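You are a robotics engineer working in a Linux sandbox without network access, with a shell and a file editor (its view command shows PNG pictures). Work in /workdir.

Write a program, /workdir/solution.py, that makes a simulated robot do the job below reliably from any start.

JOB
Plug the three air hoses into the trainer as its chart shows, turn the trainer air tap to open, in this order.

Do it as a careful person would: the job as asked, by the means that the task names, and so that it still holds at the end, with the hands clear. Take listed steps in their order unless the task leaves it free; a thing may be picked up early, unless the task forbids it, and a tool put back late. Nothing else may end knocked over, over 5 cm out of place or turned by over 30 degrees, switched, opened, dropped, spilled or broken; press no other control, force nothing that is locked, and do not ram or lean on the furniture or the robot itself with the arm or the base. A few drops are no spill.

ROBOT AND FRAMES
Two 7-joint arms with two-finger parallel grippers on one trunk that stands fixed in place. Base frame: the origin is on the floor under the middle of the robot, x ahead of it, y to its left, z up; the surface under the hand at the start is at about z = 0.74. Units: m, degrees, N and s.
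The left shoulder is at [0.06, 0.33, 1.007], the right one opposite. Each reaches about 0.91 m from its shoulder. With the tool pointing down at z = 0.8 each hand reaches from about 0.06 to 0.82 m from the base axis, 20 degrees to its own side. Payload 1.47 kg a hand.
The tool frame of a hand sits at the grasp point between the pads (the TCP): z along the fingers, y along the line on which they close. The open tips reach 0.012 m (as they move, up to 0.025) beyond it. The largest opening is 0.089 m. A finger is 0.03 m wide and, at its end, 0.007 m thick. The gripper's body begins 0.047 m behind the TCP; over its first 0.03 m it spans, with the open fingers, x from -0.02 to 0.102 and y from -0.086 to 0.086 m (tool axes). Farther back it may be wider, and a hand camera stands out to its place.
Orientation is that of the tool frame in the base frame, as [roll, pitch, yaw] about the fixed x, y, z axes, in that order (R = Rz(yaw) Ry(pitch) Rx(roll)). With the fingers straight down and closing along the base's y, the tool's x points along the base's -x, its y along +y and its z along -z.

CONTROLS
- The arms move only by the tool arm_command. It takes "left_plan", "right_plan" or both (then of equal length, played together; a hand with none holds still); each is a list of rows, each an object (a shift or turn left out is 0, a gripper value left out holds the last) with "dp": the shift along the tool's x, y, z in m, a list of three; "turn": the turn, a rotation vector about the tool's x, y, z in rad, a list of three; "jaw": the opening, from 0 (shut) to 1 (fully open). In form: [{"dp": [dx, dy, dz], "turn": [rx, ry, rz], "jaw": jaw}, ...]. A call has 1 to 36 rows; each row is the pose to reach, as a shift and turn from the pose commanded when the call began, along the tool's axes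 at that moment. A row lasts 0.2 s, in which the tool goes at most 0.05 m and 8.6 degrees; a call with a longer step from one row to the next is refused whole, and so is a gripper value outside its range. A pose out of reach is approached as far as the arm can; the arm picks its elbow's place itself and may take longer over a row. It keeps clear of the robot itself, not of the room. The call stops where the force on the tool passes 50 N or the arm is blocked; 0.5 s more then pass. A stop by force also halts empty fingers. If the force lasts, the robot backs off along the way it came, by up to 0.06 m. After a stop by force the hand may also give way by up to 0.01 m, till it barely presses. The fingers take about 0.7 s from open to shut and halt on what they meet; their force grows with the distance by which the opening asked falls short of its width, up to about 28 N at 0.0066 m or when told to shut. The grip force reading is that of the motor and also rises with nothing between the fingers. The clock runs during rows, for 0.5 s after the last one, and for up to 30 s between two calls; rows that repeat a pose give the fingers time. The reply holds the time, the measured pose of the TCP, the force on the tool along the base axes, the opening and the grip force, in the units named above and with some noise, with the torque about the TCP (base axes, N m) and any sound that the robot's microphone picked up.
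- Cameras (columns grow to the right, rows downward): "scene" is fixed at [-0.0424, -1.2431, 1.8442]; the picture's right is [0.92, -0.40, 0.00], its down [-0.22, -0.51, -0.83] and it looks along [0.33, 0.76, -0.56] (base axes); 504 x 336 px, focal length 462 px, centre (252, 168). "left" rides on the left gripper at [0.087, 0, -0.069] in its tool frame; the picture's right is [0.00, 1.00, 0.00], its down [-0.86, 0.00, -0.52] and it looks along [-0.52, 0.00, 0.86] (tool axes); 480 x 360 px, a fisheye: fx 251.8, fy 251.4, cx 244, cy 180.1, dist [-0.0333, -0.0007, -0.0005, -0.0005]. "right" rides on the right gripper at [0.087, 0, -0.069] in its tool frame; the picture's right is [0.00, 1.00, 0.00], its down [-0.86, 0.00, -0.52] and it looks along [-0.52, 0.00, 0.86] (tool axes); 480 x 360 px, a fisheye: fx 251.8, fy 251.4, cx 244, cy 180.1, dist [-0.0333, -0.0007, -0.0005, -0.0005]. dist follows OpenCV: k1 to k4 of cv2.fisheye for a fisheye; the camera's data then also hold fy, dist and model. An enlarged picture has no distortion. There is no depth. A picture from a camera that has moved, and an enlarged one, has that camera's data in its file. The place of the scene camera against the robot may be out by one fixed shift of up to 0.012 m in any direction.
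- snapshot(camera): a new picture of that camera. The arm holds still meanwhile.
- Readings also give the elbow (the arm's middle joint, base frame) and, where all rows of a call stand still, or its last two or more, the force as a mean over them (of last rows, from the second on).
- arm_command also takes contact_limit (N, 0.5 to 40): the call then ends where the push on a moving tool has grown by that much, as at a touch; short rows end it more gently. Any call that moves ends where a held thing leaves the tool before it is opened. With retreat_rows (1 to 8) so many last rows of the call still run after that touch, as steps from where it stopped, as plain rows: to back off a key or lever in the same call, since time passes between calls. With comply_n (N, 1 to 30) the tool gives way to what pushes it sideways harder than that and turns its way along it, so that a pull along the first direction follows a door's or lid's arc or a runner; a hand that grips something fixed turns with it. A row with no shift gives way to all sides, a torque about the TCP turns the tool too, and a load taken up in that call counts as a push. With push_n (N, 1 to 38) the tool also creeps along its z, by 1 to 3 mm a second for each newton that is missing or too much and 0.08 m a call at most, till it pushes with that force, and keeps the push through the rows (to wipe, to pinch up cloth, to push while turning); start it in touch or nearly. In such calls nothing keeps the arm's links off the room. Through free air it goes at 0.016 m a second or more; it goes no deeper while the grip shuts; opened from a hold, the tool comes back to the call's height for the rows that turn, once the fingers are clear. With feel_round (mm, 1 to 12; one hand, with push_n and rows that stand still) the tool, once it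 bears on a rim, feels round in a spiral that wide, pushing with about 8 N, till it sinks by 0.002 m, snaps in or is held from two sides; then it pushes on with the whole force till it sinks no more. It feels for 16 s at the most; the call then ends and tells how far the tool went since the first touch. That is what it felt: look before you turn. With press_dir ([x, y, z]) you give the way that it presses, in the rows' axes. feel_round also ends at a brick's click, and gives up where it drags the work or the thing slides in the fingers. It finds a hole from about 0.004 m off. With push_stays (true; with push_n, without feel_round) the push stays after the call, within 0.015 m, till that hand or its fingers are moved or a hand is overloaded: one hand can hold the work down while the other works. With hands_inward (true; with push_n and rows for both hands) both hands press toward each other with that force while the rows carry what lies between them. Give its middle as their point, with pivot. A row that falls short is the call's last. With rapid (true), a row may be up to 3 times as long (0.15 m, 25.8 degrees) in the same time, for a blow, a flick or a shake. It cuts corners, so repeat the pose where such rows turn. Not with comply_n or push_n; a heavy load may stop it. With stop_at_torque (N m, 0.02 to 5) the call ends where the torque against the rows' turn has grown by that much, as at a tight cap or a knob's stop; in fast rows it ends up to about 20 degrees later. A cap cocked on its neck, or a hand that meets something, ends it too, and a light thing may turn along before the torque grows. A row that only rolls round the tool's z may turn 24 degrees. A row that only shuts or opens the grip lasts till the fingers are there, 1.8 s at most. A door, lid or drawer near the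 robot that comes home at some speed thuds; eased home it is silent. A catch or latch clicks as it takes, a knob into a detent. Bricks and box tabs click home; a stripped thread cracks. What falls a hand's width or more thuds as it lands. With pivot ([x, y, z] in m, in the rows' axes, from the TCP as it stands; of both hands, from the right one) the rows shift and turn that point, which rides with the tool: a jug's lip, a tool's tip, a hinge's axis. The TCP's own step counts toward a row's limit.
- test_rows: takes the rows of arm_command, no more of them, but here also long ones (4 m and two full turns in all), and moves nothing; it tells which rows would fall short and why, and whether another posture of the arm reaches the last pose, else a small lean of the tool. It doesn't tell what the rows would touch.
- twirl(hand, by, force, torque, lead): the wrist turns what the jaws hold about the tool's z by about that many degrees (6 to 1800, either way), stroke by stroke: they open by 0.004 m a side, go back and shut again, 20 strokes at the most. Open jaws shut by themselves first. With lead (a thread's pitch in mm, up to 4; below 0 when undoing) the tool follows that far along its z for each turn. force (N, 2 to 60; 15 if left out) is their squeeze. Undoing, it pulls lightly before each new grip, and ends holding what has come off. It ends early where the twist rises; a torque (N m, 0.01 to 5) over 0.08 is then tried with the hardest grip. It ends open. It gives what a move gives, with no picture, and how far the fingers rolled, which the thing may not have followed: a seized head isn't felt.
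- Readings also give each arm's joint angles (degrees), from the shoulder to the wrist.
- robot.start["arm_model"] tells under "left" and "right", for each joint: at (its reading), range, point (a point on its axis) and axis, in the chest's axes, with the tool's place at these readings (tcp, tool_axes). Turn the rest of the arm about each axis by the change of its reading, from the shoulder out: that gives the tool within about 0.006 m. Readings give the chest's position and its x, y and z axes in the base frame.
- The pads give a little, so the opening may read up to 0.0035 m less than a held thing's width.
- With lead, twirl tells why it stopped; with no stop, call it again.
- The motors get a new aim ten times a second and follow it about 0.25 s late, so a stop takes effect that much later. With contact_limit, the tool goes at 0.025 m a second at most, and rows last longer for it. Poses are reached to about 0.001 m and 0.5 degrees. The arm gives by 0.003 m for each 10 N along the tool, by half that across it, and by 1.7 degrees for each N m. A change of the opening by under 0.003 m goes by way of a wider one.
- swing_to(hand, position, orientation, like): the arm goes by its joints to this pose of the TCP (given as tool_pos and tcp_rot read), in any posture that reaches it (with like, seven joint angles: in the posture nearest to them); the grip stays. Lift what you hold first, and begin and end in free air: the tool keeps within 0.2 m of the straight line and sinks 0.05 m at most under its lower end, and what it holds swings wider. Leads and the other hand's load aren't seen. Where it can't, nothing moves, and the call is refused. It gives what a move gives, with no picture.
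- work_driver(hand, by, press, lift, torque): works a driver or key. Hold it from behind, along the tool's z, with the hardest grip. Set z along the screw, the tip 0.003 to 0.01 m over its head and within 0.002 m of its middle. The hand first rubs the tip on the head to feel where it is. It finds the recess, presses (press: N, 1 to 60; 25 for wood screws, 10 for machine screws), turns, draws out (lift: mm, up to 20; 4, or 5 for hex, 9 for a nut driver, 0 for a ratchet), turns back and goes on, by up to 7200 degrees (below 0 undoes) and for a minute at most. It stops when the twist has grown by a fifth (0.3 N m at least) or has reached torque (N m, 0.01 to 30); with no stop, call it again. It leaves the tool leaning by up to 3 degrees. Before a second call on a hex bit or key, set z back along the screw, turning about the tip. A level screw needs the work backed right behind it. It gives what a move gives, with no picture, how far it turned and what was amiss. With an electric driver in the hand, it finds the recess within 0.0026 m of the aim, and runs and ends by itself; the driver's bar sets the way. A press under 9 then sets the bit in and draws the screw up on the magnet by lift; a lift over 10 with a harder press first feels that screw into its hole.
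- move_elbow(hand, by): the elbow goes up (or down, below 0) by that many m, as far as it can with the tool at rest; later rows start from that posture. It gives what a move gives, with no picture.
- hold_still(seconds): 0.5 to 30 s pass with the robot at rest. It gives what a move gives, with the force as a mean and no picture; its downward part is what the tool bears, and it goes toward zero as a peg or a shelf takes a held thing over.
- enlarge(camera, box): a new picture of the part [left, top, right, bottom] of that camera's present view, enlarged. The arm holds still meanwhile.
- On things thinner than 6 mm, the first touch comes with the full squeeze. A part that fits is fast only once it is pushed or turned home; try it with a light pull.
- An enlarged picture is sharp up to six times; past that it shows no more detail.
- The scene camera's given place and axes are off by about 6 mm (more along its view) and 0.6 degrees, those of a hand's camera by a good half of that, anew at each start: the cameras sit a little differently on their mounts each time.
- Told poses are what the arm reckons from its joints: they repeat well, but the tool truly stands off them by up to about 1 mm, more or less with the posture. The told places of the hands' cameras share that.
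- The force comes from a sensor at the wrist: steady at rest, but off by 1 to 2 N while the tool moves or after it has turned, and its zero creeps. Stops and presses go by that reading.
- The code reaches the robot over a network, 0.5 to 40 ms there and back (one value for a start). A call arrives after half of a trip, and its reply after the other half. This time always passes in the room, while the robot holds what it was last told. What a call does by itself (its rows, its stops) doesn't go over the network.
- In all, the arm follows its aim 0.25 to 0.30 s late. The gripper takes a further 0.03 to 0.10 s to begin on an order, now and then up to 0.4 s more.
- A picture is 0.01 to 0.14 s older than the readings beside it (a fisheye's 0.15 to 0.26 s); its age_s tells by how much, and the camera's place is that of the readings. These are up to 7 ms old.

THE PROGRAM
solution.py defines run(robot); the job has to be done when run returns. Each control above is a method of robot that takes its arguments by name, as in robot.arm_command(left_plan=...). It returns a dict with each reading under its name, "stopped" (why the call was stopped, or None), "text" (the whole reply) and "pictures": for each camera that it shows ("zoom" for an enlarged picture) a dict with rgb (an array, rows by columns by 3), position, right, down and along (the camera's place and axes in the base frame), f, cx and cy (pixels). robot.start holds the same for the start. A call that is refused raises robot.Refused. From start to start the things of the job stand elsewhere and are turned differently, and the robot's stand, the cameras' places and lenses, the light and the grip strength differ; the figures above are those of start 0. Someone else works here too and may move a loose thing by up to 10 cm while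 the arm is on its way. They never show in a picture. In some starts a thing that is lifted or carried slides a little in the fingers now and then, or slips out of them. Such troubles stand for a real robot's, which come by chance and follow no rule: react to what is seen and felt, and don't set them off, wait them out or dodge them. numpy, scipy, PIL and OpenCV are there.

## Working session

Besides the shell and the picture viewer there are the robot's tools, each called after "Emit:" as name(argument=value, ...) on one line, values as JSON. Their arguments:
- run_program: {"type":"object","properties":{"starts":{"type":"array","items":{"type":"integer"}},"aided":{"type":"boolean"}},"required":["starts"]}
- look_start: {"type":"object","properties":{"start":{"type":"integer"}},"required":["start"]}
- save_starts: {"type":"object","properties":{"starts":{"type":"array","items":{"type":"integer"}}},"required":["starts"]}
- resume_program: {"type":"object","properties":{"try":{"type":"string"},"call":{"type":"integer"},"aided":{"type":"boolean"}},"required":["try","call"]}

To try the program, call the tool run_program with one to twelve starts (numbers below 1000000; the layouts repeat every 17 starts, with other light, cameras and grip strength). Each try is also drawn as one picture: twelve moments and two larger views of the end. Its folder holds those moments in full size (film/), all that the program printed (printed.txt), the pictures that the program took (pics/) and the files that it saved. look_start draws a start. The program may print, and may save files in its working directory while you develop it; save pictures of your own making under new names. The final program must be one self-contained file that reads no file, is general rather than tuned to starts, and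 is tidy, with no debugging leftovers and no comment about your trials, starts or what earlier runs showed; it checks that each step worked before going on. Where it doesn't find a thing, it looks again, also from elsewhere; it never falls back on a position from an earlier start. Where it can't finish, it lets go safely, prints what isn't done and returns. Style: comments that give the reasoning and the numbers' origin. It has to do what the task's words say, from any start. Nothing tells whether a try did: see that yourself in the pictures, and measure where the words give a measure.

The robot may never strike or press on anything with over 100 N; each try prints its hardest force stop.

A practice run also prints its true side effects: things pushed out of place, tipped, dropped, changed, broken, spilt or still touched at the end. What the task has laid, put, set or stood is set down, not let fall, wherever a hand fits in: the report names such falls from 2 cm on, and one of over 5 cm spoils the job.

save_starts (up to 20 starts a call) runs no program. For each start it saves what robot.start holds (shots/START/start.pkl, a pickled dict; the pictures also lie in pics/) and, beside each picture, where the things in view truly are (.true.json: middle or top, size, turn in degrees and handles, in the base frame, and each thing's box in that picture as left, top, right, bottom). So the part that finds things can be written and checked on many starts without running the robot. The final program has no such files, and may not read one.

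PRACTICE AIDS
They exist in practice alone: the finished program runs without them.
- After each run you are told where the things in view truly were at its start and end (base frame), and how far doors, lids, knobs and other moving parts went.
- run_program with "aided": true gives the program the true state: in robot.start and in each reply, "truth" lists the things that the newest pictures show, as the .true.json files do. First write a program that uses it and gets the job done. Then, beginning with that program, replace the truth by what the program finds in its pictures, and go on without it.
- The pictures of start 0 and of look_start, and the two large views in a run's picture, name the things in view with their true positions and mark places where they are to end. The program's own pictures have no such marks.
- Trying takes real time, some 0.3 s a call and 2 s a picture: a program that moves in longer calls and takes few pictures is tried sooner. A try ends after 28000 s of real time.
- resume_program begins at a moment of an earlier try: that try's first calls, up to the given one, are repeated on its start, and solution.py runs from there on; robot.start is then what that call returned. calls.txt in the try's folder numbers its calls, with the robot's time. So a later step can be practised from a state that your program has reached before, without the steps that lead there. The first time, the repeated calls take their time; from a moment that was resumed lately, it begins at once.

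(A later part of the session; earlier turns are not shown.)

```bash
cd /workdir && cat mk.sh && wc -l src/*.py && cat src/p1.py
```

```text
#!/bin/bash
cd /workdir
if [ "$1" = final ]; then cat src/p[0-9].py > solution.py; else cat src/p[0-9].py src/dbg.py src/dbg2.py "$@" > solution.py; fi
python3 -c "import solution" && wc -l solution.py
   33 src/dbg.py
   35 src/dbg2.py
  591 src/p1.py
  131 src/p2.py
  523 src/p3.py
   33 src/x1.py
    6 src/x2.py
   21 src/x3.py
    1 src/x4.py
    7 src/x5.py
    6 src/x6.py
    6 src/x7.py
 1393 total
"""Plug the three air hoses into the trainer as its chart shows, then open the air tap.

The trainer is found by its six blue port rings, which also calibrate both hand cameras,
and the chart is read for the two ports of each colour. Each hose is taken by both plugs
at once, so that it falls into a loop and no loose end is shoved about. A plug is measured
on the table and again in the fingers, pushed in till it latches and tried with a light
pull. The tap is turned only once all six plugs are seen in their ports.

Units are metres, degrees and newtons. Every frame here has x ahead, y left and z up:
  hand     origin between the fingertips, fingers along -z, camera behind (at -x)
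  plug     origin on the front face of its coloured body, metal stem along +x
  trainer  origin on the table under the valve's middle port, x into the front face
  camera   x along the view, y to the picture's right, z to its bottom
"""
import collections
import contextlib
import functools
import itertools

import cv2
import numpy as np
from scipy import ndimage
from scipy.optimize import least_squares
from scipy.spatial import cKDTree
from scipy.spatial.transform import Rotation

# ---- The robot, from its description -------------------------------------------------
TABLE_Z = 0.74                      # first guess only; the port rings give the real height
PARK_JOINTS = [8, -37, -13, 136, -8, 81, -156]     # either arm: elbow up and a little outward
MAX_OPENING = 0.089
TIP_BEYOND_TCP = 0.025              # holds for openings of up to about 0.04
TOOL_AXES = np.diag([-1.0, 1.0, -1.0])      # the tool's axes in the hand frame
FINGER_HALF_WIDTH = 0.016
FINGER_THICKNESS = 0.007

# ---- The trainer, measured in calibrated pictures (trainer frame) ---------------------
PORT_NAMES = ("OUT", "4", "1", "2", "A", "B")       # left to right, as on the chart
PORTS = np.array([[0.0, y, 0.042] for y in (0.168, 0.055, 0.0, -0.055, -0.155, -0.255)])
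RING_RADII = (0.006, 0.0095)
TAP_TOP = np.array([0.040, 0.205, 0.100])           # middle of the red bar's top face
TAP_SIZE = np.array([0.040, 0.010, 0.012])
TRAINER_BOXES = np.array([                          # lowest and highest corner
    [[-0.003, -0.297, 0.0], [0.090, 0.272, 0.014]],     # base plate
    [[0.000, 0.135, 0.0], [0.064, 0.255, 0.076]],       # supply
    [[-0.006, 0.198, 0.02], [0.000, 0.242, 0.066]],     # its gauge
    [[0.020, 0.185, 0.0], [0.060, 0.225, 0.101]],       # its tap
    [[0.000, -0.085, 0.0], [0.064, 0.085, 0.076]],      # valve
    [[0.028, -0.065, 0.0], [0.056, 0.065, 0.096]],      # its button and silencers
    [[0.000, -0.280, 0.0], [0.064, -0.130, 0.076]],     # cylinder block
    [[0.024, -0.300, 0.0], [0.058, -0.130, 0.110]],     # cylinder and rod
])
TABLE_FRONT = -0.225                                # the edge of the table on which it is fixed

# ---- The hoses, measured in the same way (plug frame) --------------------------------
COLOURS = ("red", "yellow", "blue")
HOSE_LENGTH = 0.43                  # between the two ferrules
HOSE_RADIUS = 0.002
PLUG_HALF = 0.0074                  # the body is an octagon, 14.8 mm across its flats
BODY_LENGTH = 0.027
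STEM_LENGTH = 0.014
FERRULE_END = -0.0362

# ---- How the work is done (heights are above the table) ------------------------------
CLEAR_HEIGHT = 0.13                 # fingertips this high pass over the whole trainer
CARRY_HEIGHT = 0.054                # a plug's axis this high just passes over a plugged hose
CARRY_DISTANCE = 0.08               # a hand this far from the face passes the seated plugs
GRIP_BEHIND = 0.022                 # fingers this far behind the body's front miss the face by 6 mm
OVER_HOSE = 0.0052                  # fingertips this high close over a loose hose without pinching it
SNAG_FORCE = 6                      # a slack hose pulls with 2 N at most, and a latch yields at 10 N


# ======================================================================================
# Geometry
# ======================================================================================
class Pose:
    """A place and three turns: yaw about z, tilt (nose up), lean (top to the right)."""

    def __init__(self, pos, yaw=0.0, tilt=0.0, lean=0.0):
        self.pos = np.array(pos, float)
        self.yaw, self.tilt, self.lean = yaw, tilt, lean
        self.values = np.r_[self.pos, yaw, tilt, lean]
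        self.rot = Rotation.from_euler("ZYX", [yaw, -tilt, lean], degrees=True).as_matrix()

    @staticmethod
    def of(values):
        return Pose(values[:3], *values[3:])

    @staticmethod
    def from_matrix(pos, rot, near_yaw=0.0):
        yaw, pitch, lean = Rotation.from_matrix(rot).as_euler("ZYX", degrees=True)
        return Pose(pos, wrapped(yaw, near_yaw), -pitch, lean)

    def out(self, points):
        """Points of this frame, given in the outer one."""
        return np.asarray(points) @ self.rot.T + self.pos

    def into(self, points):
        """Points of the outer frame, given in this one."""
        return (np.asarray(points) - self.pos) @ self.rot

    def __matmul__(self, other):
        return Pose.from_matrix(self.out(other.pos), self.rot @ other.rot, self.yaw + other.yaw)

    def inverse(self):
        return Pose.from_matrix(-self.pos @ self.rot, self.rot.T, -self.yaw)

    def ahead(self, distance):
        return self @ Pose([distance, 0, 0])

    def shifted(self, by):
        return Pose(self.pos + by, self.yaw, self.tilt, self.lean)

    def at_height(self, z):
        return Pose([*self.pos[:2], z], self.yaw, self.tilt, self.lean)


def wrapped(angle, near=0.0):
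    """The same direction, within half a turn of another angle."""
    return (angle - near + 180.0) % 360.0 - 180.0 + near


def distance(a, b):
    return np.linalg.norm(np.subtract(a, b), axis=-1)


def grid(xs, ys, z):
    x, y = np.meshgrid(xs, ys, indexing="ij")
    return np.stack([x, y, np.full_like(x, z, dtype=float)], axis=-1)


def line_through(points):
    """The middle of a longish patch, turned along it one way or the other."""
    along = np.linalg.eigh(np.cov(points.T))[1][:, -1]
    return Pose(points.mean(axis=0), np.degrees(np.arctan2(along[1], along[0])))


def box_corners(low, high):
    return np.array(list(itertools.product(*zip(low, high))))


def lathe(profile, sides):
    """Corners of a faceted solid round the x axis, from (x, radius) pairs; a flat is on top."""
    angles = (np.arange(sides) + 0.5) * 2 * np.pi / sides
    return np.array([[x, r * np.cos(a), r * np.sin(a)] for x, r in profile for a in angles])


PLUG_BODY = lathe([(0, 0.008), (0.0022 - BODY_LENGTH, 0.008), (-BODY_LENGTH, 0.0065)], 8)
PLUG_FERRULE = lathe([(-BODY_LENGTH, 0.0041), (FERRULE_END, 0.0031)], 16)
PLUG_STEM = lathe([(0, 0.003), (STEM_LENGTH, 0.003)], 16)
HOSE_ROOT = lathe([(FERRULE_END, HOSE_RADIUS)], 16)
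PLUG_FOOTPRINT = np.array([[x, y, 0] for x in np.arange(FERRULE_END, STEM_LENGTH, 0.002)
                           for y in ((-0.006, 0, 0.006) if -BODY_LENGTH < x < 0 else (0,))])


# ======================================================================================
# Seeing
# ======================================================================================
class View:
    """A hand camera's picture. Its place is reckoned from the hand's reading and the
    calibrated mount, so what it shows is in the very frame in which that hand moves."""

    def __init__(self, picture, hand):
        self.lens = picture
        self.hand = hand
        self.hand_pose = hand.pose
        self.rgb = cv2.GaussianBlur((picture["rgb"] * hand.balance).astype(np.float32), (0, 0), 0.7)

    @property
    def camera(self):
        return self.hand_pose @ self.hand.mount

    def project(self, points, mount=None):
        camera = self.camera if mount is None else self.hand_pose @ mount
        return lens_pixels(self.lens, camera.into(points))

    def scale(self, point):
        """Pixels per metre at a point."""
        return self.lens["f"] / self.camera.into(point)[0]

    def on_plane(self, pixel, point, normal):
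        """Where the ray of a pixel of an enlarged picture meets a plane."""
        camera, lens = self.camera, self.lens
        ray = camera.rot @ [lens["f"], pixel[0] - lens["cx"], pixel[1] - lens["cy"]]
        return camera.pos + ray * np.dot(point - camera.pos, normal) / np.dot(ray, normal)

    def channels(self, colour):
        """The channel that this colour leaves bright and the one that it leaves dark."""
        r, g, b = cv2.split(self.rgb)
        return {"red": (r, np.maximum(g, b)), "yellow": (np.minimum(r, g), b), "blue": (b, r)}[colour]

    def chroma(self, colour):
        """Linear in the pixel values, so blur doesn't shift its edges."""
        return np.subtract(*self.channels(colour))

    def purity(self, colour):
        """About 0.75 on a hose of this colour, in light or shade, and under 0.25 on the table."""
        high, low = self.channels(colour)
        return (high - low) / (high + 12.0)     # the 12 keeps grain in the dark from counting


def lens_pixels(lens, points):
    """Pixels of points given in the camera frame."""
    depth, across = points[..., :1], points[..., 1:]
    if lens.get("model") == "fisheye":
        radius = np.linalg.norm(across, axis=-1, keepdims=True) + 1e-9
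        angle = np.arctan2(radius, depth)
        flat = across / radius * angle * np.polyval([*lens["dist"][::-1], 1.0], angle ** 2)
    else:
        flat = across / np.maximum(depth, 1e-3)
    return flat * [lens["f"], lens.get("fy", lens["f"])] + [lens["cx"], lens["cy"]]


def sample(image, pixels, mode="constant"):
    return ndimage.map_coordinates(image, [pixels[..., 1], pixels[..., 0]], order=1, mode=mode)


def silhouette(view, pose, corners, spacing=0.001):
    """Outline of a convex solid: points in its own frame, outward normals in the picture."""
    pixels = view.project(pose.out(corners))
    order = cv2.convexHull(pixels.astype(np.float32), returnPoints=False).ravel()
    points, normals = [], []
    for a, b in zip(order, np.roll(order, -1)):
        side = pixels[b] - pixels[a]
        length = np.linalg.norm(side)
        count = round(length / (spacing * view.scale(pose.pos)))
        for k in range(count):
            points.append(corners[a] + (corners[b] - corners[a]) * (k + 0.5) / count)
            normals.append([side[1] / length, -side[0] / length])
    return np.reshape(points, (-1, 3)), np.reshape(normals, (-1, 2))


def covered(view, pose, corners, points, margin):
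    """Which points appear inside a convex solid's outline, by at least a margin."""
    hull = cv2.convexHull(view.project(pose.out(corners)).astype(np.float32))
    inside = [cv2.pointPolygonTest(hull, tuple(p), True) for p in view.project(pose.out(points))]
    return np.array(inside) > margin * view.scale(pose.pos)


def edge_offsets(image, pixels, normals, reach):
    """How far along each normal the image falls most steeply, and a weight for that edge."""
    steps = np.arange(-reach - 1, reach + 1.01, 0.25)
    profiles = sample(image, pixels[:, None] + normals[:, None] * steps[:, None], "nearest")
    fall = -ndimage.gaussian_filter1d(profiles, 4, axis=1, order=1, mode="nearest")
    strength = fall.max(axis=1)
    return steps[fall.argmax(axis=1)], np.clip(strength / (np.median(strength) + 1e-9), 0, 1)


def rough_shift(image, pixels, normals, reach, band):
    """The shift of an outline that leaves the image high just inside it and low just outside."""
    steps = np.arange(-reach, reach + 1e-6, band / 2)
    shifts = grid(steps, steps, 0).reshape(-1, 1, 3)[..., :2]
    soft = cv2.GaussianBlur(image, (0, 0), band / 2)
    contrast = (sample(soft, pixels + shifts - band * normals, "nearest")
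                - sample(soft, pixels + shifts + band * normals, "nearest"))
    # The root makes many weak edges count for more than a few strong ones.
    return shifts[np.cbrt(contrast).mean(axis=1).argmax(), 0]


def match_outline(image, pixels, normals, reach, band):
    """The shift in pixels that lays an outline on the image's edges, or None if none does."""
    shift = rough_shift(image, pixels, normals, reach, band)
    offsets, weights = edge_offsets(image, pixels + shift, normals, 1.5 * band)
    # The third unknown lets the outline swell, as blur and a wrong distance make it do.
    terms = np.c_[normals, np.ones(len(normals))]
    found = least_squares(lambda x: weights * (terms @ x - offsets), np.zeros(3), loss="cauchy").x
    agree = np.abs(terms @ found - offsets) < max(1.0, 0.3 * band)
    return shift + found[:2] if agree.mean() > 0.6 else None


def blueness(view):
    """Sets the port rings off from the grey blocks and from the duller navy valve alike."""
    return view.rgb[..., 2] - view.rgb[..., :2].mean(axis=-1)


def ring_contrast(view, places):
    """How well a port ring that faces the robot shows at each place."""
    image = blueness(view)
    middle = sample(image, view.project(places))
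    contrasts = []
    for spoke in lathe([(0, np.mean(RING_RADII))], 12):
        beyond = sample(image, view.project(places + 1.7 * spoke), "nearest")
        contrasts.append(sample(image, view.project(places + spoke)) - np.maximum(beyond, middle))
    # A ring stands out nearly all the way round, which no hose or plug does.
    return np.sort(contrasts, axis=0)[2].clip(0)


def find_trainer(views):
    """The trainer's pose to a centimetre, from its row of rings, or None."""
    cell = 0.002
    places = grid(np.arange(0.3, 0.85, cell), np.arange(-0.6, 0.6, cell), TABLE_Z + PORTS[0, 2])
    rings = np.max([ring_contrast(view, places) for view in views], axis=0)
    rings = ndimage.gaussian_filter(np.sqrt(ndimage.maximum_filter(rings, 5)), 1.0)
    best_total, best = 0.0, None
    for yaw in np.arange(-25, 25.1, 0.5):
        cells = Pose([0, 0, 0], yaw).out(PORTS)[:, :2] / cell
        votes = np.array([ndimage.shift(rings, -c, order=0) for c in cells])
        i, j = np.unravel_index(votes.sum(axis=0).argmax(), rings.shape)
        if votes[:, i, j].sum() > best_total:
            best_total = votes[:, i, j].sum()
            # Four rings of the unevenly spaced row fix which is which.
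            enough = np.sum(votes[:, i, j] > max(1.8, 0.4 * votes[:, i, j].max())) >= 4
            best = Pose([*places[i, j, :2], TABLE_Z], yaw) if enough else None
    return best


def find_ring(view, port, reach):
    """The pixel of the middle of a port's ring, or None."""
    middle, scale = view.project(port.pos), view.scale(port.pos)
    border = 1.3 * RING_RADII[1] * scale
    if scale < 0 or np.any(middle < border) or np.any(middle > np.array(view.rgb.shape[1::-1]) - border):
< truncated lines 329-340 >
...line
    drops from each. A level cut just under them meets all six lines, two of a colour.
    """
    cell = 0.001
    # The board stands 0.17 m behind the face; its lean and exact place don't matter.
    places = grid(np.arange(0.12, 0.36, 2 * cell), np.arange(0.3, -0.3, -cell), 0.17)[..., ::-1]
    pixels = view.project(trainer.out(places))
    masks = {colour: sample(view.purity(colour), pixels) > 0.35 for colour in COLOURS}
    votes = collections.Counter()
    for row in range(len(places)):
        lines = sorted((run.start, run.stop - run.start, colour) for colour in COLOURS
                       for run, in ndimage.find_objects(ndimage.label(masks[colour][row])[0])
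                       if (run.stop - run.start) * cell > 0.002)
        order = tuple(colour for _, width, colour in lines if width * cell < 0.02)
        if len(order) == len(lines) and all(order.count(colour) == 2 for colour in COLOURS):
            votes[order] += 1
    for order, count in votes.items():
        if count >= max(5, 0.8 * votes.total()):
            return {colour: [i for i in range(6) if order[i] == colour] for colour in COLOURS}
    return None


def find_tap(view, trainer):
    """The middle of the tap's red bar and its direction, from straight above, or None."""
    places = trainer.out(TAP_TOP + grid(*[np.arange(-0.035, 0.035, 0.0005)] * 2, 0))
    labels, count = ndimage.label(sample(view.purity("red"), view.project(places)) > 0.35)
    if count == 0:
        return None
    points = places[labels == 1 + np.bincount(labels.ravel())[1:].argmax()]
    return line_through(points) if len(points) * 0.0005 ** 2 > 0.5 * TAP_SIZE[0] * TAP_SIZE[1] else None


def plug_outline(view, pose, held):
    """Where a plug's colour ends: at its body's border and where a metal end hides it."""
    points, normals = silhouette(view, pose, PLUG_BODY)
    if held:    # the pads hide the flanks
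        ends = (points[:, 0] > -1e-6) | (points[:, 0] < 1e-6 - BODY_LENGTH)
        points, normals = points[ends], normals[ends]
    seen_from = pose.into(view.camera.pos)[0]
    if -BODY_LENGTH < seen_from < 0:
        return points, normals
    metal = PLUG_STEM if seen_from > 0 else PLUG_FERRULE
    cut, cut_normals = silhouette(view, pose, metal)
    shown = ~covered(view, pose, metal, points, -0.0005)
    cutting = covered(view, pose, PLUG_BODY, cut, 0.0005)
    points, normals = np.r_[points[shown], cut[cutting]], np.r_[normals[shown], -cut_normals[cutting]]
    if seen_from < 2 * FERRULE_END:     # from behind, the hose's first millimetre tells the tilt
        root, root_normals = silhouette(view, pose, HOSE_ROOT, 0.0004)
        upper = root[:, 2] > 0.7 * HOSE_RADIUS
        points, normals = np.r_[points, root[upper]], np.r_[normals, root_normals[upper]]
    return points, normals


def fit_plug(views, colour, frame, guess, spread, held=False):
    """Fit a plug's pose, given in a frame, to its outline in enlarged pictures.

    spread tells how far each of the six values may be from the guess. Returns the pose
    and the share of the outline that lies on an edge.
    """
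    images = [(view.purity(colour), view.chroma(colour)) for view in views]
    spread = np.array(spread)

    def posed(change):
        return Pose.of(guess.values + change * spread)

    def misses(change, edges):
        pose = frame @ posed(change)
        return np.concatenate([
            np.sum((view.project(pose.out(points)) - targets) * normals, axis=1) / scale
            for view, scale, points, normals, targets in edges])

    change = np.zeros(6)
    for search, reach in ((0.009, 0.003), (0, 0.002), (0, 0.001), (0, 0.0006)):
        pose = frame @ posed(change)
        edges, weights = [], []
        for view, (purity, chroma) in zip(views, images):
            scale = view.scale(pose.pos)
            points, normals = plug_outline(view, pose, held)
            pixels = view.project(pose.out(points))
            if search:
                whole, outward = plug_outline(view, pose, False)
                pixels += rough_shift(purity, view.project(pose.out(whole)), outward,
                                      search * scale, 0.001 * scale)
            offsets, weight = edge_offsets(chroma, pixels, normals, reach * scale)
            targets = pixels + normals * offsets[:, None]
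            edges.append((view, scale, points, normals, targets))
            # An edge counts only if it has the plug's colour on its inner side.
            weights.extend(weight * (sample(purity, targets - 0.0008 * scale * normals) > 0.3))
        weights = np.array(weights)
        noise = 0.15 * reach
        change = least_squares(lambda c: np.r_[softened(weights * misses(c, edges) / noise), c], change).x
    return posed(change), np.mean((np.abs(misses(change, edges)) < 0.0004) & (weights > 0.2))


def softened(misses):
    """Residuals whose squares grow only slowly beyond 1, so that stray edges hardly count."""
    return np.sign(misses) * np.sqrt(np.log1p(misses ** 2))


def find_bodies(purity, cell):
    """Plug bodies in a top-down map of one colour: (score, middle in cells, yaw) of each."""
    mask = ndimage.binary_closing(purity > 0.38, iterations=2)
    # Only a plug is 9 mm thick; a hose is half of that.
    size = round(0.009 / cell) | 1
    disc = cv2.getStructuringElement(cv2.MORPH_ELLIPSE, (size, size))
    labels, count = ndimage.label(ndimage.binary_opening(mask, disc))
    soft = ndimage.gaussian_filter(purity.clip(0, 0.5), 0.001 / cell)
    body = grid([-0.012, 0.012], [-0.005, 0, 0.005], 0)
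    flanks = grid([-0.01, 0, 0.01], [-0.011, 0.011], 0)
    hose = grid(np.arange(-0.042, -0.026, 0.002), [0.0], 0)     # leaves straight, at the back
    yaws = np.arange(-180, 180, 2.0)
    found = []
    for label in range(1, count + 1):
        cells = np.argwhere(labels == label)
        if not 150e-6 < len(cells) * cell ** 2 < 1100e-6:       # 415 mm2 from straight above
            continue
        middle = cells.mean(axis=0)
        scores = []
        for yaw in yaws:
            turn = Pose([*middle, 0], yaw)
            on_body, on_flanks, on_hose = (
                sample(soft, turn.out(part / cell)[..., 1::-1]).mean() for part in (body, flanks, hose))
            scores.append(on_body - on_flanks + on_hose)
        found.append((max(scores), middle, yaws[np.argmax(scores)]))
    return found


def map_view(view, trainer, filled_ports):
    """What a picture shows of each hose: its colour, its loose plugs as (score, pose), its points."""
    cell = 0.001
    # The table top, and a little beyond its edge, as if seen from straight above.
    places = grid(np.arange(TABLE_FRONT - 0.08, 0.07, cell), np.arange(-0.56, 0.56, cell), PLUG_HALF)
    # The trainer has parts in all three colours, and plugs in their ports aren't loose.
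    free = np.ones(view.rgb.shape[:2], np.float32)
    for low, high in [*TRAINER_BOXES[1:], *seated_boxes(filled_ports)]:
        outline = view.project(trainer.out(box_corners(low - 0.002, high + 0.002)))
        cv2.fillConvexPoly(free, cv2.convexHull(outline.clip(-9999, 9999).astype(np.int32)), 0.0)
    pixels = view.project(trainer.out(places))
    purities = [sample(view.purity(colour) * free, pixels) for colour in COLOURS]
    for colour, purity in zip(COLOURS, purities):
        # A plug goes on under another hose that lies across it.
        hidden = ndimage.binary_dilation(np.max(purities, axis=0) > np.maximum(purity, 0.38), iterations=2)
        whole = np.where(hidden, ndimage.grey_closing(purity, 11), purity)
        plugs = [(score, (trainer @ Pose(places[0, 0] + [*middle * cell, 0], yaw)).ahead(BODY_LENGTH / 2))
                 for score, middle, yaw in find_bodies(whole, cell)]
        # From afar a thin hose is paled by blur, so it is told by how it stands out.
        hose = (ndimage.white_tophat(purity, 25) > 0.13) & (purity > 0.2)
        yield colour, plugs, trainer.out(places[hose])


def map_table(views, trainer, filled_ports):
    """For each colour its loose plugs, clearest first, and all points of that colour."""
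    found, parts, plugs = (collections.defaultdict(list) for _ in range(3))
    for view in views:
        for colour, seen, points in map_view(view, trainer, filled_ports):
            found[colour] += seen
            parts[colour].append(points)
    for colour in COLOURS:
        for _, plug in sorted(found[colour], key=lambda item: -item[0]):
            if all(distance(plug.pos, other.pos) > 0.04 for other in plugs[colour]):
                plugs[colour].append(plug)
    return plugs, {colour: np.concatenate(parts[colour]) for colour in COLOURS}


def passes_under(hose, other, right, left):
    """Whether a hose runs under another one, both lying along the table, between two values of y."""
    stations = np.linspace(right, left, 200)[:, None]
    amounts, courses = [], []
    for points in (hose, other):
        weights = np.exp(-np.abs(points[:, 1] - stations) / 0.003)
        amounts.append(weights.sum(axis=1))
        courses.append(weights @ points[:, 0] / amounts[-1])
    # Where the two change sides, far less shows of the lower one.
    return bool(np.any(np.diff(courses[0] > courses[1]) & (amounts[0] < 0.6 * amounts[1])[1:]))


# ======================================================================================
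# Choosing a grip
# ======================================================================================
Grip = collections.namedtuple("Grip", "cost pose width opening kind")


def gripper_hull(opening):
    """Points on the fingers, their knuckles, the gripper's body and the camera (hand frame)."""
    finger = np.array([(0, 0), (FINGER_THICKNESS, 0), (0.009, 0.018), (0.015, 0.018),
                       (0.017, 0.045), (0.029, 0.055), (0.038, 0.060)]) + [opening / 2, 0]
    outline = np.r_[finger, [(0.062, 0.068), (0.072, 0.074), (0.072, 0.085), (0.05, 0.1), (0.05, 0.15)]]
    edge = np.linspace(outline[:-1], outline[1:], 4, endpoint=False).reshape(-1, 2)
    sides = [[x * FINGER_HALF_WIDTH, side * y, z] for x in (-1, 0, 1) for side in (-1, 1) for y, z in edge]
    return np.r_[sides, box_corners([-0.11, -0.025, 0.075], [-0.07, 0.025, 0.13])]


def clearance(points, boxes):
    """How far the points keep from the boxes; below zero if one is inside."""
    return np.maximum(boxes[:, :1] - points, points - boxes[:, 1:]).max(axis=2).min()


def room(places, points, enough):
    """How far each place is from the nearest of the points, up to what is enough."""
    return cKDTree(points).query(places, distance_upper_bound=enough)[0].clip(0, enough)


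def seated_boxes(ports):
    corners = np.array([[FERRULE_END, -PLUG_HALF, -PLUG_HALF], [0, PLUG_HALF, PLUG_HALF]])
    return PORTS[ports][:, None] + corners


def loop_points(ports):
    """Where a hose will hang once it is plugged: half an ellipse, give or take 15 mm."""
    left, right = PORTS[ports, 1]
    across = (left - right) / 2
    out = 2 * HOSE_LENGTH / np.pi - across      # its length is about pi times the mean radius
    return np.array([[FERRULE_END - (out + play) * np.sin(a), right + across + (across + play) * np.cos(a), 0]
                     for a in np.linspace(0, np.pi, 100) for play in (-0.015, 0, 0.015)])


def fit_to_insert(held, least_depth=0.001):
    """Whether a plug, given in the hand frame, sits in the fingers well enough to be pushed home.

    The depth is how far the fingertips reach below its axis; its side flats are 6 mm high.
    """
    slope = np.tan(np.radians(held.tilt))
    depth = held.pos[2] - slope * BODY_LENGTH / 2
    # The blocks reach 34 mm above the ports, and the fingers lean toward them by the plug's tilt.
    gap = held.pos[0] - FINGER_HALF_WIDTH - max(0.0, 0.034 * slope)
    return depth > least_depth and gap > 0.0005 and held.pos[0] < GRIP_BEHIND + 0.009 and abs(held.tilt) < 15


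def plan_grip(plug, trainer, boxes, lying, raised, failed=(), relaid=0):
    """The least awkward way to take a plug from the table, or None if the hand fits nowhere.

    lying and raised are points of other hoses: those flat on the table and those that may
    be at any height. Close to the trainer the hand must lean away from it, and under
    another hose it must take the plug by one end and lay it elsewhere. Kinds of grip that
    have failed count for less, and so does laying the plug elsewhere yet again.
    """
    level = Pose([*plug.pos[:2], trainer.pos[2]], plug.yaw)
    lying, raised = (near[np.abs(near[:, :2]).max(axis=1) < 0.08] for near in map(level.into, (lying, raised)))
    # A hose that shows on the plug's middle line lies on top of it, so the fingers can't pass over it.
    on_top = lying[(lying[:, 0] > FERRULE_END - 0.002) & (lying[:, 0] < 0) & (np.abs(lying[:, 1]) < 0.002)]
    if len(on_top) > 6:
        raised = np.r_[raised, lying[distance(lying, on_top.mean(axis=0)) < 0.04]]
    height = max(PLUG_HALF, plug.ahead(-BODY_LENGTH / 2).pos[2] - trainer.pos[2])
    grips = []
    for shift, lean, gap, low in itertools.product(
            (-0.023, -0.014, -0.006, 0, 0.004, 0.014, 0.024, 0.032, 0.04), range(-25, 26, 5),
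            (0.0045, 0.0025), (0.0012, OVER_HOSE)):
        middle = shift - GRIP_BEHIND
        on_body = -BODY_LENGTH - FINGER_HALF_WIDTH < middle < FINGER_HALF_WIDTH
        width = 2 * PLUG_HALF if on_body else 0.007     # stem and ferrule are 6 and 8 mm thick
        reach, turn = width / 2 + gap + FINGER_THICKNESS, np.radians(lean)
        # The lower finger's outer edge stays at the height low; that decides how deep the grip is.
        depth = min(0.005, (height - low - reach * abs(np.sin(turn))) / np.cos(turn))
        if depth < (-0.001 if on_body else 0.002):
            continue
        lying_under, raised_under = (
            p[np.all(np.abs(p[:, :2] - [middle, 0]) < [FINGER_HALF_WIDTH + 0.002, reach + 0.002], axis=1)]
            for p in (lying, raised))
        tip_heights = height - depth / np.cos(turn) + np.r_[lying_under, raised_under][:, 1] * np.tan(turn)
        # A point stands for a square millimetre of hose. Between the pads it is worst: it may be pinched.
        in_the_way = (np.sum(tip_heights < OVER_HOSE - 0.0005) + len(raised_under)
                      + 3 * np.sum(np.abs(raised_under[:, 1]) < width / 2 + gap + 0.001))
        cost = (abs(lean) / 10 + abs(shift) / 0.012 + 200 * (0.005 - depth) + 150 * (0.0045 - gap)
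                + (3 + 3 * relaid) * (not fit_to_insert(Pose([-middle, 0, depth]))) + np.sqrt(in_the_way))
        grips.append((cost + 4 * failed.count((shift, lean)), shift, lean, width, gap, depth))
    for cost, shift, lean, width, gap, depth in sorted(grips):
        pose = level @ Pose([shift - GRIP_BEHIND, 0, height], lean=lean) @ Pose([0, 0, -depth])
        if clearance(trainer.into(pose.out(gripper_hull(width + 2 * gap))), boxes) > 0.002:
            return Grip(cost, pose, width, width + 2 * gap, (shift, lean))
    return None
```

```bash
cd /workdir && cat src/p2.py
```

```text
# ======================================================================================
# Moving
# ======================================================================================
class Trouble(Exception):
    """A step didn't work. The job may still be saved by looking again."""


class Hand:
    """One arm with its gripper and its camera."""

    def __init__(self, robot, name):
        self.robot, self.name = robot, name
        self.side = 1 if name == "left" else -1
        self.pose = Pose([0, 0, 0])
        self.read(robot.start)
        self.lens = lens = robot.start["pictures"][name]
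        axes = np.transpose([lens["along"], lens["right"], lens["down"]])
        self.mount = self.pose.inverse() @ Pose.from_matrix(lens["position"], axes)
        # The table fills most of what lies ahead, and its pale beige tells the colour cast.
        self.balance = np.ones(3)
        view = View(lens, self)
        pixels = view.project(grid(np.arange(0.3, 0.6, 0.01), np.arange(-0.3, 0.4, 0.01), TABLE_Z))
        table = np.array([np.median(sample(part, pixels)) for part in cv2.split(view.rgb)]) + 1
        self.balance = table[0] / table * [1.0, 0.95, 0.85]
        self.trainer = None     # where the trainer is by this arm's reckoning
        self.held = None        # the pose of the plug in the fingers, in the hand frame

    def read(self, reply):
        tool = Rotation.from_euler("xyz", reply[f"{self.name}_tcp_rot"], degrees=True).as_matrix()
        tips = reply[f"{self.name}_tool_pos"] + TIP_BEYOND_TCP * tool[:, 2]
        self.pose = Pose.from_matrix(tips, tool @ TOOL_AXES, self.pose.yaw)
        self.opening = reply[f"{self.name}_width"]
        self.squeeze = reply[f"{self.name}_grip_force"]
        self.force = np.array(reply[f"{self.name}_wrist_force"])
        self.joints = np.array(reply[f"{self.name}_joint angles"])

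    def row(self, goal, opening):
        change = self.pose.inverse() @ goal
        tcp = np.array([0, 0, TIP_BEYOND_TCP])
        row = {"dp": (TOOL_AXES @ (change.out(tcp) - tcp)).tolist(),
               "turn": (TOOL_AXES @ Rotation.from_matrix(change.rot).as_rotvec()).tolist()}
        return row if opening is None else {**row, "jaw": opening / MAX_OPENING}

    def go(self, goal, **options):
        drive({self: goal}, **options)
        self.check_arrival(goal)

    def check_arrival(self, goal):
        miss = np.abs(goal.values - self.pose.values)
        if miss[:3].max() > 0.012 or miss[3:].max() > 6:
            raise Trouble(f"the {self.name} hand didn't get to {goal.pos.round(3)}")

    def set_opening(self, opening):
        drive({self: self.pose}, opening=opening, rest=3)

    def rise(self):
        """Straight up. If a hose has caught round a finger, follow its pull out of the bend first."""
        if self.pose.pos[2] > TABLE_Z + CLEAR_HEIGHT - 0.01:
            return
        for _ in range(4):
            high = self.pose.at_height(TABLE_Z + CLEAR_HEIGHT)
            if not drive({self: high}, contact_limit=SNAG_FORCE)["stopped"]:
                return
            pull = self.force * [1, 1, 0] / max(np.linalg.norm(self.force), 2.0)
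            drive({self: self.pose.shifted(0.05 * pull)}, contact_limit=4)
        raise Trouble(f"something holds the {self.name} hand down")

    def park(self):
        """High up and to its own side, where it leaves the other hand room and light."""
        self.rise()
        place = Pose([0.35, 0.38 * self.side, TABLE_Z + 0.28], 25 * self.side)
        if distance(self.pose.pos, place.pos) > 0.01:
            drive({self: place})
        # The elbow wanders in straight moves, until it is in the way; a swing sets it back.
        if np.abs(self.joints - PARK_JOINTS).max() > 20:
            angles = Rotation.from_matrix(place.rot @ TOOL_AXES).as_euler("xyz", degrees=True)
            with contextlib.suppress(self.robot.Refused):
                self.read(self.robot.swing_to(
                    hand=self.name, position=place.out([0, 0, TIP_BEYOND_TCP]).tolist(),
                    orientation=angles.tolist(), like=PARK_JOINTS))

    def facing(self, point, span, yaw, tilt, lean=0.0):
        """The hand pose whose camera looks straight at a point from a distance."""
        camera = Pose([0, 0, 0], yaw, tilt, lean) @ self.mount
        return Pose(point - camera.out([span, 0, 0]), yaw, tilt, lean)

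    def above(self, point, yaw):
        """The hand pose whose camera is straight above a point, with the fingers out of the way."""
        turn = Pose([0, 0, 0], yaw, -15)
        return Pose(point - turn.out(self.mount.pos), yaw, turn.tilt).at_height(TABLE_Z + CLEAR_HEIGHT)

    def settle(self):
        """A picture is up to 0.26 s older than its readings, so the arm must have come to rest."""
        self.read(self.robot.hold_still(seconds=0.6))

    def look(self, point, radius):
        """An enlarged picture of what lies within a radius of a point."""
        self.settle()
        seen = (self.pose @ self.mount).into(point)
        size = np.array(self.lens["rgb"].shape[1::-1])
        # Half a box of 40 px is the sixfold enlargement beyond which no detail is gained.
        half = int(np.clip(self.lens["f"] * radius / np.linalg.norm(seen), 40, size.min() / 2))
        u, v = np.clip(lens_pixels(self.lens, seen), half, size - half).astype(int).tolist()
        reply = self.robot.enlarge(camera=self.name, box=[u - half, v - half, u + half, v + half])
        return View(reply["pictures"]["zoom"], self)

    def look_wide(self):
        self.settle()
        return View(self.robot.snapshot(camera=self.name)["pictures"][self.name], self)


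def drive(goals, opening=None, step=0.035, turn_step=7.5, rest=1, **options):
    """Move one hand, or both in step, straight to their goals. Returns the last reply."""
    robot = next(iter(goals)).robot
    changes = [goal.values - hand.pose.values for hand, goal in goals.items()]
    # A row may turn by 8.6 degrees, and 20 rows of 7.5 stay short of half a turn.
    count = 1 + int(max(max(np.linalg.norm(c[:3]) / step, np.abs(c[3:]).sum() / turn_step) for c in changes))
    for remaining in range(count, 0, -20):
        plans = {}
        for hand, goal in goals.items():
            path = np.linspace(hand.pose.values, goal.values, remaining + 1)[1:21]
            rows = [hand.row(Pose.of(values), opening) for values in path]
            plans[f"{hand.name}_plan"] = rows + rows[-1:] * rest
        reply = robot.arm_command(**plans, **options)
        for hand in goals:
            hand.read(reply)
        if reply["stopped"]:
            break
    return reply
```

```bash
cd /workdir && sed -n 1,290p src/p3.py
```

```text
# ======================================================================================
# The job
# ======================================================================================
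class Job:
    def __init__(self, robot):
        self.robot = robot
        self.hands = self.left, self.right = Hand(robot, "left"), Hand(robot, "right")
        self.trainer = None
        self.wiring = None          # colour: its two ports, the left one first
        self.filled = []            # the ports that show a plug
        self.latched = set()        # those of them in which it is known to be home
        self.tap_open = False
        self.in_hand = None         # the colour of the hose that was last taken
        self.plugs = self.points = None                 # the last map of the table
        self.failed = collections.defaultdict(list)     # grips that didn't work, by hand and colour

    def prepare(self):
        """Find the trainer, calibrate the cameras and read the chart, as far as that isn't done."""
        self.park()
        self.trainer = self.trainer or self.search_trainer()
        for hand in self.hands:
            if hand.trainer is None:
                self.calibrate(hand)
        self.wiring = self.wiring or self.study_chart()

    def advance(self):
        """See how things stand and do the one step that is due."""
        self.survey()
        for port, colour in self.unproven():
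            if port in self.filled:
                self.secure(colour, port)
        self.park()
        loose = [colour for colour in COLOURS if self.empty_ports(colour)]
        in_sight = [colour for colour in loose if len(self.plugs[colour]) == len(self.empty_ports(colour))]
        if in_sight:
            self.connect(self.easiest(in_sight))
        elif loose:
            hose = self.points[loose[0]]
            if len(hose) == 0:
                raise Trouble(f"the {loose[0]} hose isn't to be seen")
            # An end that shows nowhere most likely hangs over the edge, by up to half of the hose.
            edge = hose[self.trainer.into(hose)[:, 0].argmin()]
            self.tug(loose[0], edge - [0.05, 0, 0], HOSE_LENGTH / 2)
        elif not self.unproven():
            self.open_tap()

    def left_undone(self):
        if self.wiring is None:
            steps = ["the trainer or its chart wasn't found, so no hose is plugged"]
        else:
            steps = [f"the {colour} hose isn't fast in port {PORT_NAMES[port]}"
                     for port, colour in self.unproven()]
        return [*steps, "the air tap isn't open"]

    def unproven(self):
        return sorted((port, colour) for colour in COLOURS for port in self.wiring[colour]
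                      if port not in self.latched)

    def empty_ports(self, colour):
        return [port for port in self.wiring[colour] if port not in self.filled]

    def nearer_hand(self, *places):
        return self.left if np.mean(places, axis=0)[1] > 0 else self.right

    def park(self, but=None):
        for hand in self.hands:
            if hand is not but:
                hand.park()

    # ---- Finding things --------------------------------------------------------------
    def search_trainer(self):
        """Look at the front of the table from low down, where the rings show as rings."""
        for hand, x, y in ((self.right, 0.36, -0.05), (self.left, 0.36, 0.15), (self.right, 0.3, -0.25)):
            drive({hand: Pose([x, y, TABLE_Z + 0.19], 0, 25)}, opening=MAX_OPENING)
            trainer = find_trainer([hand.look([x + 0.19, y + aside, TABLE_Z + PORTS[0, 2]], 0.13)
                                    for aside in (-0.22, 0, 0.22)])
            hand.park()
            if trainer:
                return trainer
        raise Trouble("the trainer isn't to be seen")

    def calibrate(self, hand):
        """Fit the camera's mount and the trainer's pose to the rings, seen from many sides."""
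        valve, outer = PORTS[2], PORTS[:2].mean(axis=0) if hand is self.left else PORTS[4:].mean(axis=0)
        marks = []
        for point, span, yaw, tilt, lean in (
                (outer, 0.25, 55, 10, 0), (outer, 0.25, 35, 25, 0), (outer, 0.22, 5, 5, 0),
                (valve, 0.25, 0, 15, -20), (valve, 0.27, -10, 28, 0), (valve, 0.22, 0, 5, 0),
                (valve, 0.25, 0, 15, 20)):
            point = self.trainer.out(point)
            stance = hand.facing(point, span, self.trainer.yaw + hand.side * yaw, tilt, hand.side * lean)
            drive({hand: stance}, opening=MAX_OPENING)      # a stance not quite reached serves as well
            view = hand.look(point, 0.08)
            for port in PORTS:
                pixel = find_ring(view, self.trainer @ Pose(port), 0.022)
                if pixel is not None:
                    marks.append((view, port, pixel, view.scale(self.trainer.out(port))))
        hand.park()
        if len(marks) < 12:
            self.trainer = None
            raise Trouble(f"the {hand.name} camera shows too few port rings")
        guess = np.r_[hand.mount.values, self.trainer.values[:4]]
        spread = np.repeat([0.004, 0.4, 0.02, 3.0], [3, 3, 3, 1])

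        def misses(change):
            """In millimetres at the ring."""
            mount, trainer = map(Pose.of, np.split(guess + change * spread, [6]))
            return np.concatenate([1000 * (view.project(trainer.out(port), mount) - pixel) / scale
                                   for view, port, pixel, scale in marks])

        change = least_squares(lambda c: np.r_[misses(c), c], np.zeros(10), loss="soft_l1").x
        change = least_squares(lambda c: np.r_[softened(misses(c) / 0.3), c], change).x
        if np.median(np.abs(misses(change))) > 0.6:
            raise Trouble(f"the {hand.name} camera's pictures of the rings disagree")
        hand.mount, hand.trainer = map(Pose.of, np.split(guess + change * spread, [6]))
        self.trainer = hand.trainer

    def study_chart(self):
        for hand, back, height in ((self.right, 0.06, 0.38), (self.left, 0.06, 0.38), (self.right, 0.0, 0.42)):
            drive({hand: self.trainer @ Pose([-back, -0.02, height], 0, 28)}, opening=MAX_OPENING)
            wiring = (read_chart(hand.look(self.trainer.out([0.17, -0.03, 0.22]), 0.2), self.trainer)
                      or read_chart(hand.look_wide(), self.trainer))
            hand.park()
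            if wiring:
                return wiring
        raise Trouble("the chart can't be read")

    def survey(self):
        """Map the table and check the ports, from a second place too if a plug is missing."""
        for ahead, aside, span in ((-0.04, 0.24, 0.38), (0.0, 0.32, 0.44)):
            drive({hand: hand.facing(self.trainer.out([ahead, hand.side * aside, 0]), span,
                                     self.trainer.yaw + hand.side * 10, -15) for hand in self.hands},
                  opening=MAX_OPENING)
            views = [hand.look(self.trainer.out([-0.13, hand.side * y, 0]), 0.18)
                     for hand in self.hands for y in (0.11, 0.37)]
            self.filled = [port for colour in COLOURS for port in self.wiring[colour]
                           if self.shows_plug(views, colour, port)]
            self.plugs, self.points = map_table(views, self.trainer, self.filled)
            if all(len(self.plugs[colour]) >= len(self.empty_ports(colour)) for colour in COLOURS):
                break
        self.latched &= set(self.filled)
        for colour in COLOURS:
            on_table = [plug for plug in self.plugs[colour] if self.trainer.into(plug.pos)[0] > TABLE_FRONT]
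            self.plugs[colour] = on_table[:len(self.empty_ports(colour))]

    def shows_plug(self, views, colour, port):
        """Another hose may hang across a seated plug, so half of its top is enough."""
        top = self.trainer.out(PORTS[port] + grid(np.linspace(-0.025, -0.01, 6), [-0.003, 0, 0.003], 0))
        return any(np.mean(sample(view.purity(colour), view.project(top)) > 0.35) > 0.5 for view in views)

    # ---- Planning --------------------------------------------------------------------
    def surroundings(self, colour, points, plugged_first=()):
        """What a grip has to avoid (see plan_grip), as things are or once some more hoses are plugged."""
        lying, raised, ports = [np.empty((0, 3))], [np.empty((0, 3))], list(self.filled)
        for other in set(COLOURS) - {colour}:
            hose = points[other]
            if other in plugged_first:
                hose = self.trainer.out(loop_points(self.wiring[other]))
                ports += self.wiring[other]
            else:
                raised += [end.out(PLUG_FOOTPRINT) for end in self.plugs[other]]
            # A hose leaves its port level and takes about 0.16 m to come down to the table.
            aloft = (self.trainer.into(hose)[:, 0] > -0.16) & any(port in ports for port in self.wiring[other])
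            lying.append(hose[~aloft])
            raised.append(hose[aloft])
        return np.r_[TRAINER_BOXES, seated_boxes(ports)], np.concatenate(lying), np.concatenate(raised)

    def difficulty(self, colour, plugged_first):
        """How awkward a hose is to take once some others are plugged, in the units of a grip's cost."""
        total = 0.0
        for plug in self.plugs[colour]:
            grip = plan_grip(plug, self.trainer, *self.surroundings(colour, self.points, plugged_first))
            cost = grip.cost if grip else 30
            # Inside a loop there is little room to lay a plug elsewhere, least of all near the face.
            x, y, _ = self.trainer.into(plug.pos)
            spans = [PORTS[self.wiring[other], 1] for other in plugged_first]
            loops = sum(right - 0.01 < y < left + 0.01 for left, right in spans)
            total += cost + loops * (1 + cost / 2 + 80 * max(0, x + CARRY_DISTANCE))
        # A plug or another hose that rests on this hose would be dragged along with it.
        for other in set(COLOURS) - {colour, *plugged_first}:
            for plug in self.plugs[other]:
                total += 3 * (room(plug.out(PLUG_FOOTPRINT), self.points[colour], 0.01).min() < 0.003)
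            ends = sorted(plug.pos[1] for plug in self.plugs[colour] + self.plugs[other])
            if len(ends) == 4:
                total += 4 * passes_under(self.points[colour], self.points[other], *ends[1:3])
        return total

    def easiest(self, colours):
        """The hose to begin with, so that neither loose hoses nor loops are much in the way."""
        difficulty = functools.cache(self.difficulty)

        def cost(order):
            # A hose that is half plugged comes first, unless it keeps giving trouble.
            setbacks = sum(len(self.failed[hand.name, order[0]]) for hand in self.hands)
            return (sum(difficulty(colour, frozenset(order[:i])) for i, colour in enumerate(order))
                    + 4 * setbacks + 6 * len(self.plugs[order[0]]))

        return min(itertools.permutations(colours), key=cost)[0]

    def free_spot(self, hand):
        """The nearest place for a held plug where an upright hand has room all round it."""
        plug = hand.pose @ hand.held
        middle = plug.ahead(-GRIP_BEHIND).at_height(self.trainer.pos[2] + PLUG_HALF).pos
        spots = self.trainer.out(grid(np.arange(-CARRY_DISTANCE, TABLE_FRONT + 0.045, -0.005),
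                                      np.arange(-0.42, 0.42, 0.005), PLUG_HALF)).reshape(-1, 3)
        cost = distance(spots, middle)
        # If the hose's other end is held or plugged, it reaches only so far from there.
        ends = [other.pose.out(other.held.pos) for other in self.hands if other.held and other is not hand]
        ends += [self.trainer.out(PORTS[port]) for port in self.wiring[self.in_hand] if port in self.filled]
        for end in ends:
            cost += 30 * (distance(spots, end) - HOSE_LENGTH - 0.045).clip(0)
        # The fingers can close over a hose that lies flat, but need room beside anything higher.
        _, lying, raised = self.surroundings(self.in_hand, self.points)
        cost -= 3 * room(spots, lying, 0.03) + 8 * room(spots, raised, 0.04)
        # Fingers that cross a plugged hose on their way pull it taut.
        way = np.linspace(middle, spots, 40) + (hand.pose.pos - middle) * [1, 1, 0]
        for other in set(COLOURS) - {self.in_hand}:
            if len(self.empty_ports(other)) < 2:
                cost += 0.2 * (room(way, self.points[other], 0.003).min(axis=0) < 0.002)
        return Pose(spots[cost.argmin()], plug.yaw).ahead(GRIP_BEHIND)

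    # ---- Taking a plug ---------------------------------------------------------------
    def look_down_at(self, hand, colour, plug):
        """Find a plug again from straight above, following it if it has been moved."""
        hand.rise()
        for _ in range(4):
            middle = plug.ahead(-BODY_LENGTH / 2).pos
            drive({hand: hand.above(middle, wrapped(plug.yaw, 135 * hand.side))}, opening=MAX_OPENING)
            close, wide = (hand.look(middle, radius) for radius in (0.07, 0.16))
            plugs, points = map_table([close], hand.trainer, self.filled)
            plugs_around, points_around = map_table([wide], hand.trainer, self.filled)
            # Hoses that hang in the air show out of place in the survey, but not from here.
            for other, new in points_around.items():
                old = self.points[other]
                self.points[other] = np.r_[old[distance(old, middle) > 0.13], new[distance(new, middle) < 0.14]]
            candidates = plugs[colour] or plugs_around[colour]
            if not candidates:
                break
            found = min(candidates, key=lambda other: distance(other.pos, plug.pos))
            if plugs[colour] and distance(found.pos, plug.pos) < 0.02:
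                return close, Pose(found.pos, wrapped(found.yaw, hand.pose.yaw)), points
            plug = found
        raise Trouble(f"a {colour} plug is no longer where it was")

    def grip(self, hand, colour, plug, relaid):
        """Measure a plug and close the fingers on it. Returns whether it is ready to insert."""
        failed = self.failed[hand.name, colour]
        failed.append(None)     # this attempt stays on record unless it ends with the plug in the fingers
        overhead, plug, points = self.look_down_at(hand, colour, plug)
        views = [overhead]

        def measure(spread, planned=None):
            found, quality = fit_plug(views, colour, Pose([0, 0, 0]), plug, spread)
            grip = plan_grip(found, hand.trainer, *self.surroundings(colour, points), failed, relaid) or planned
            if quality < 0.35 or grip is None:
                raise Trouble(f"a {colour} plug can't be made out or reached")
            return found, grip

        plug, grip = measure([0.005, 0.005, 0.0005, 10, 1, 3])
        hand.go(grip.pose @ Pose([0, 0, CLEAR_HEIGHT]), opening=grip.opening)
        hand.go(grip.pose @ Pose([0, 0, 0.06]))
        drive({hand: grip.pose @ Pose([0, 0, 0.02])}, contact_limit=5)
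        # A second picture, from close behind, gives the height and tilt.
        views.append(hand.look(plug.ahead(-BODY_LENGTH / 2).pos, 0.03))
        plug, grip = measure([0.003, 0.003, 0.003, 5, 8, 5], grip)
        failed[-1] = grip.kind
        drive({hand: grip.pose @ Pose([0, 0, 0.018])}, opening=grip.opening, contact_limit=5)
        if drive({hand: grip.pose}, step=0.003, contact_limit=4)["stopped"]:
            drive({hand: hand.pose @ Pose([0, 0, 0.001])})
        expected = hand.pose.inverse() @ plug
        if expected.pos[2] < -0.003:
            raise Trouble(f"the {hand.name} hand meets something above a {colour} plug")
        # Stopping just short of the plug finds a hose that is caught beside it without crushing it.
        hand.set_opening(grip.width + 0.0015)
        if hand.squeeze > 2.5:
            raise Trouble(f"the {hand.name} hand has caught something along with a {colour} plug")
        hand.set_opening(0)
        if hand.opening < grip.width - 0.004:
            raise Trouble(f"the {hand.name} hand has missed a {colour} plug")
        hand.held = Pose(expected.pos * [1, 0, 1], 0, expected.tilt)
        ready = fit_to_insert(hand.held) and self.measure_held(hand, colour) and fit_to_insert(hand.held)
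        failed.pop()
        return ready

    def measure_held(self, hand, colour):
        """See how the plug sits in the fingers. Returns the picture, or None if it doesn't show."""
        view = hand.look(hand.pose.out([0.015, 0, 0.011]), 0.034)
        if hand.opening > 0.01:
```

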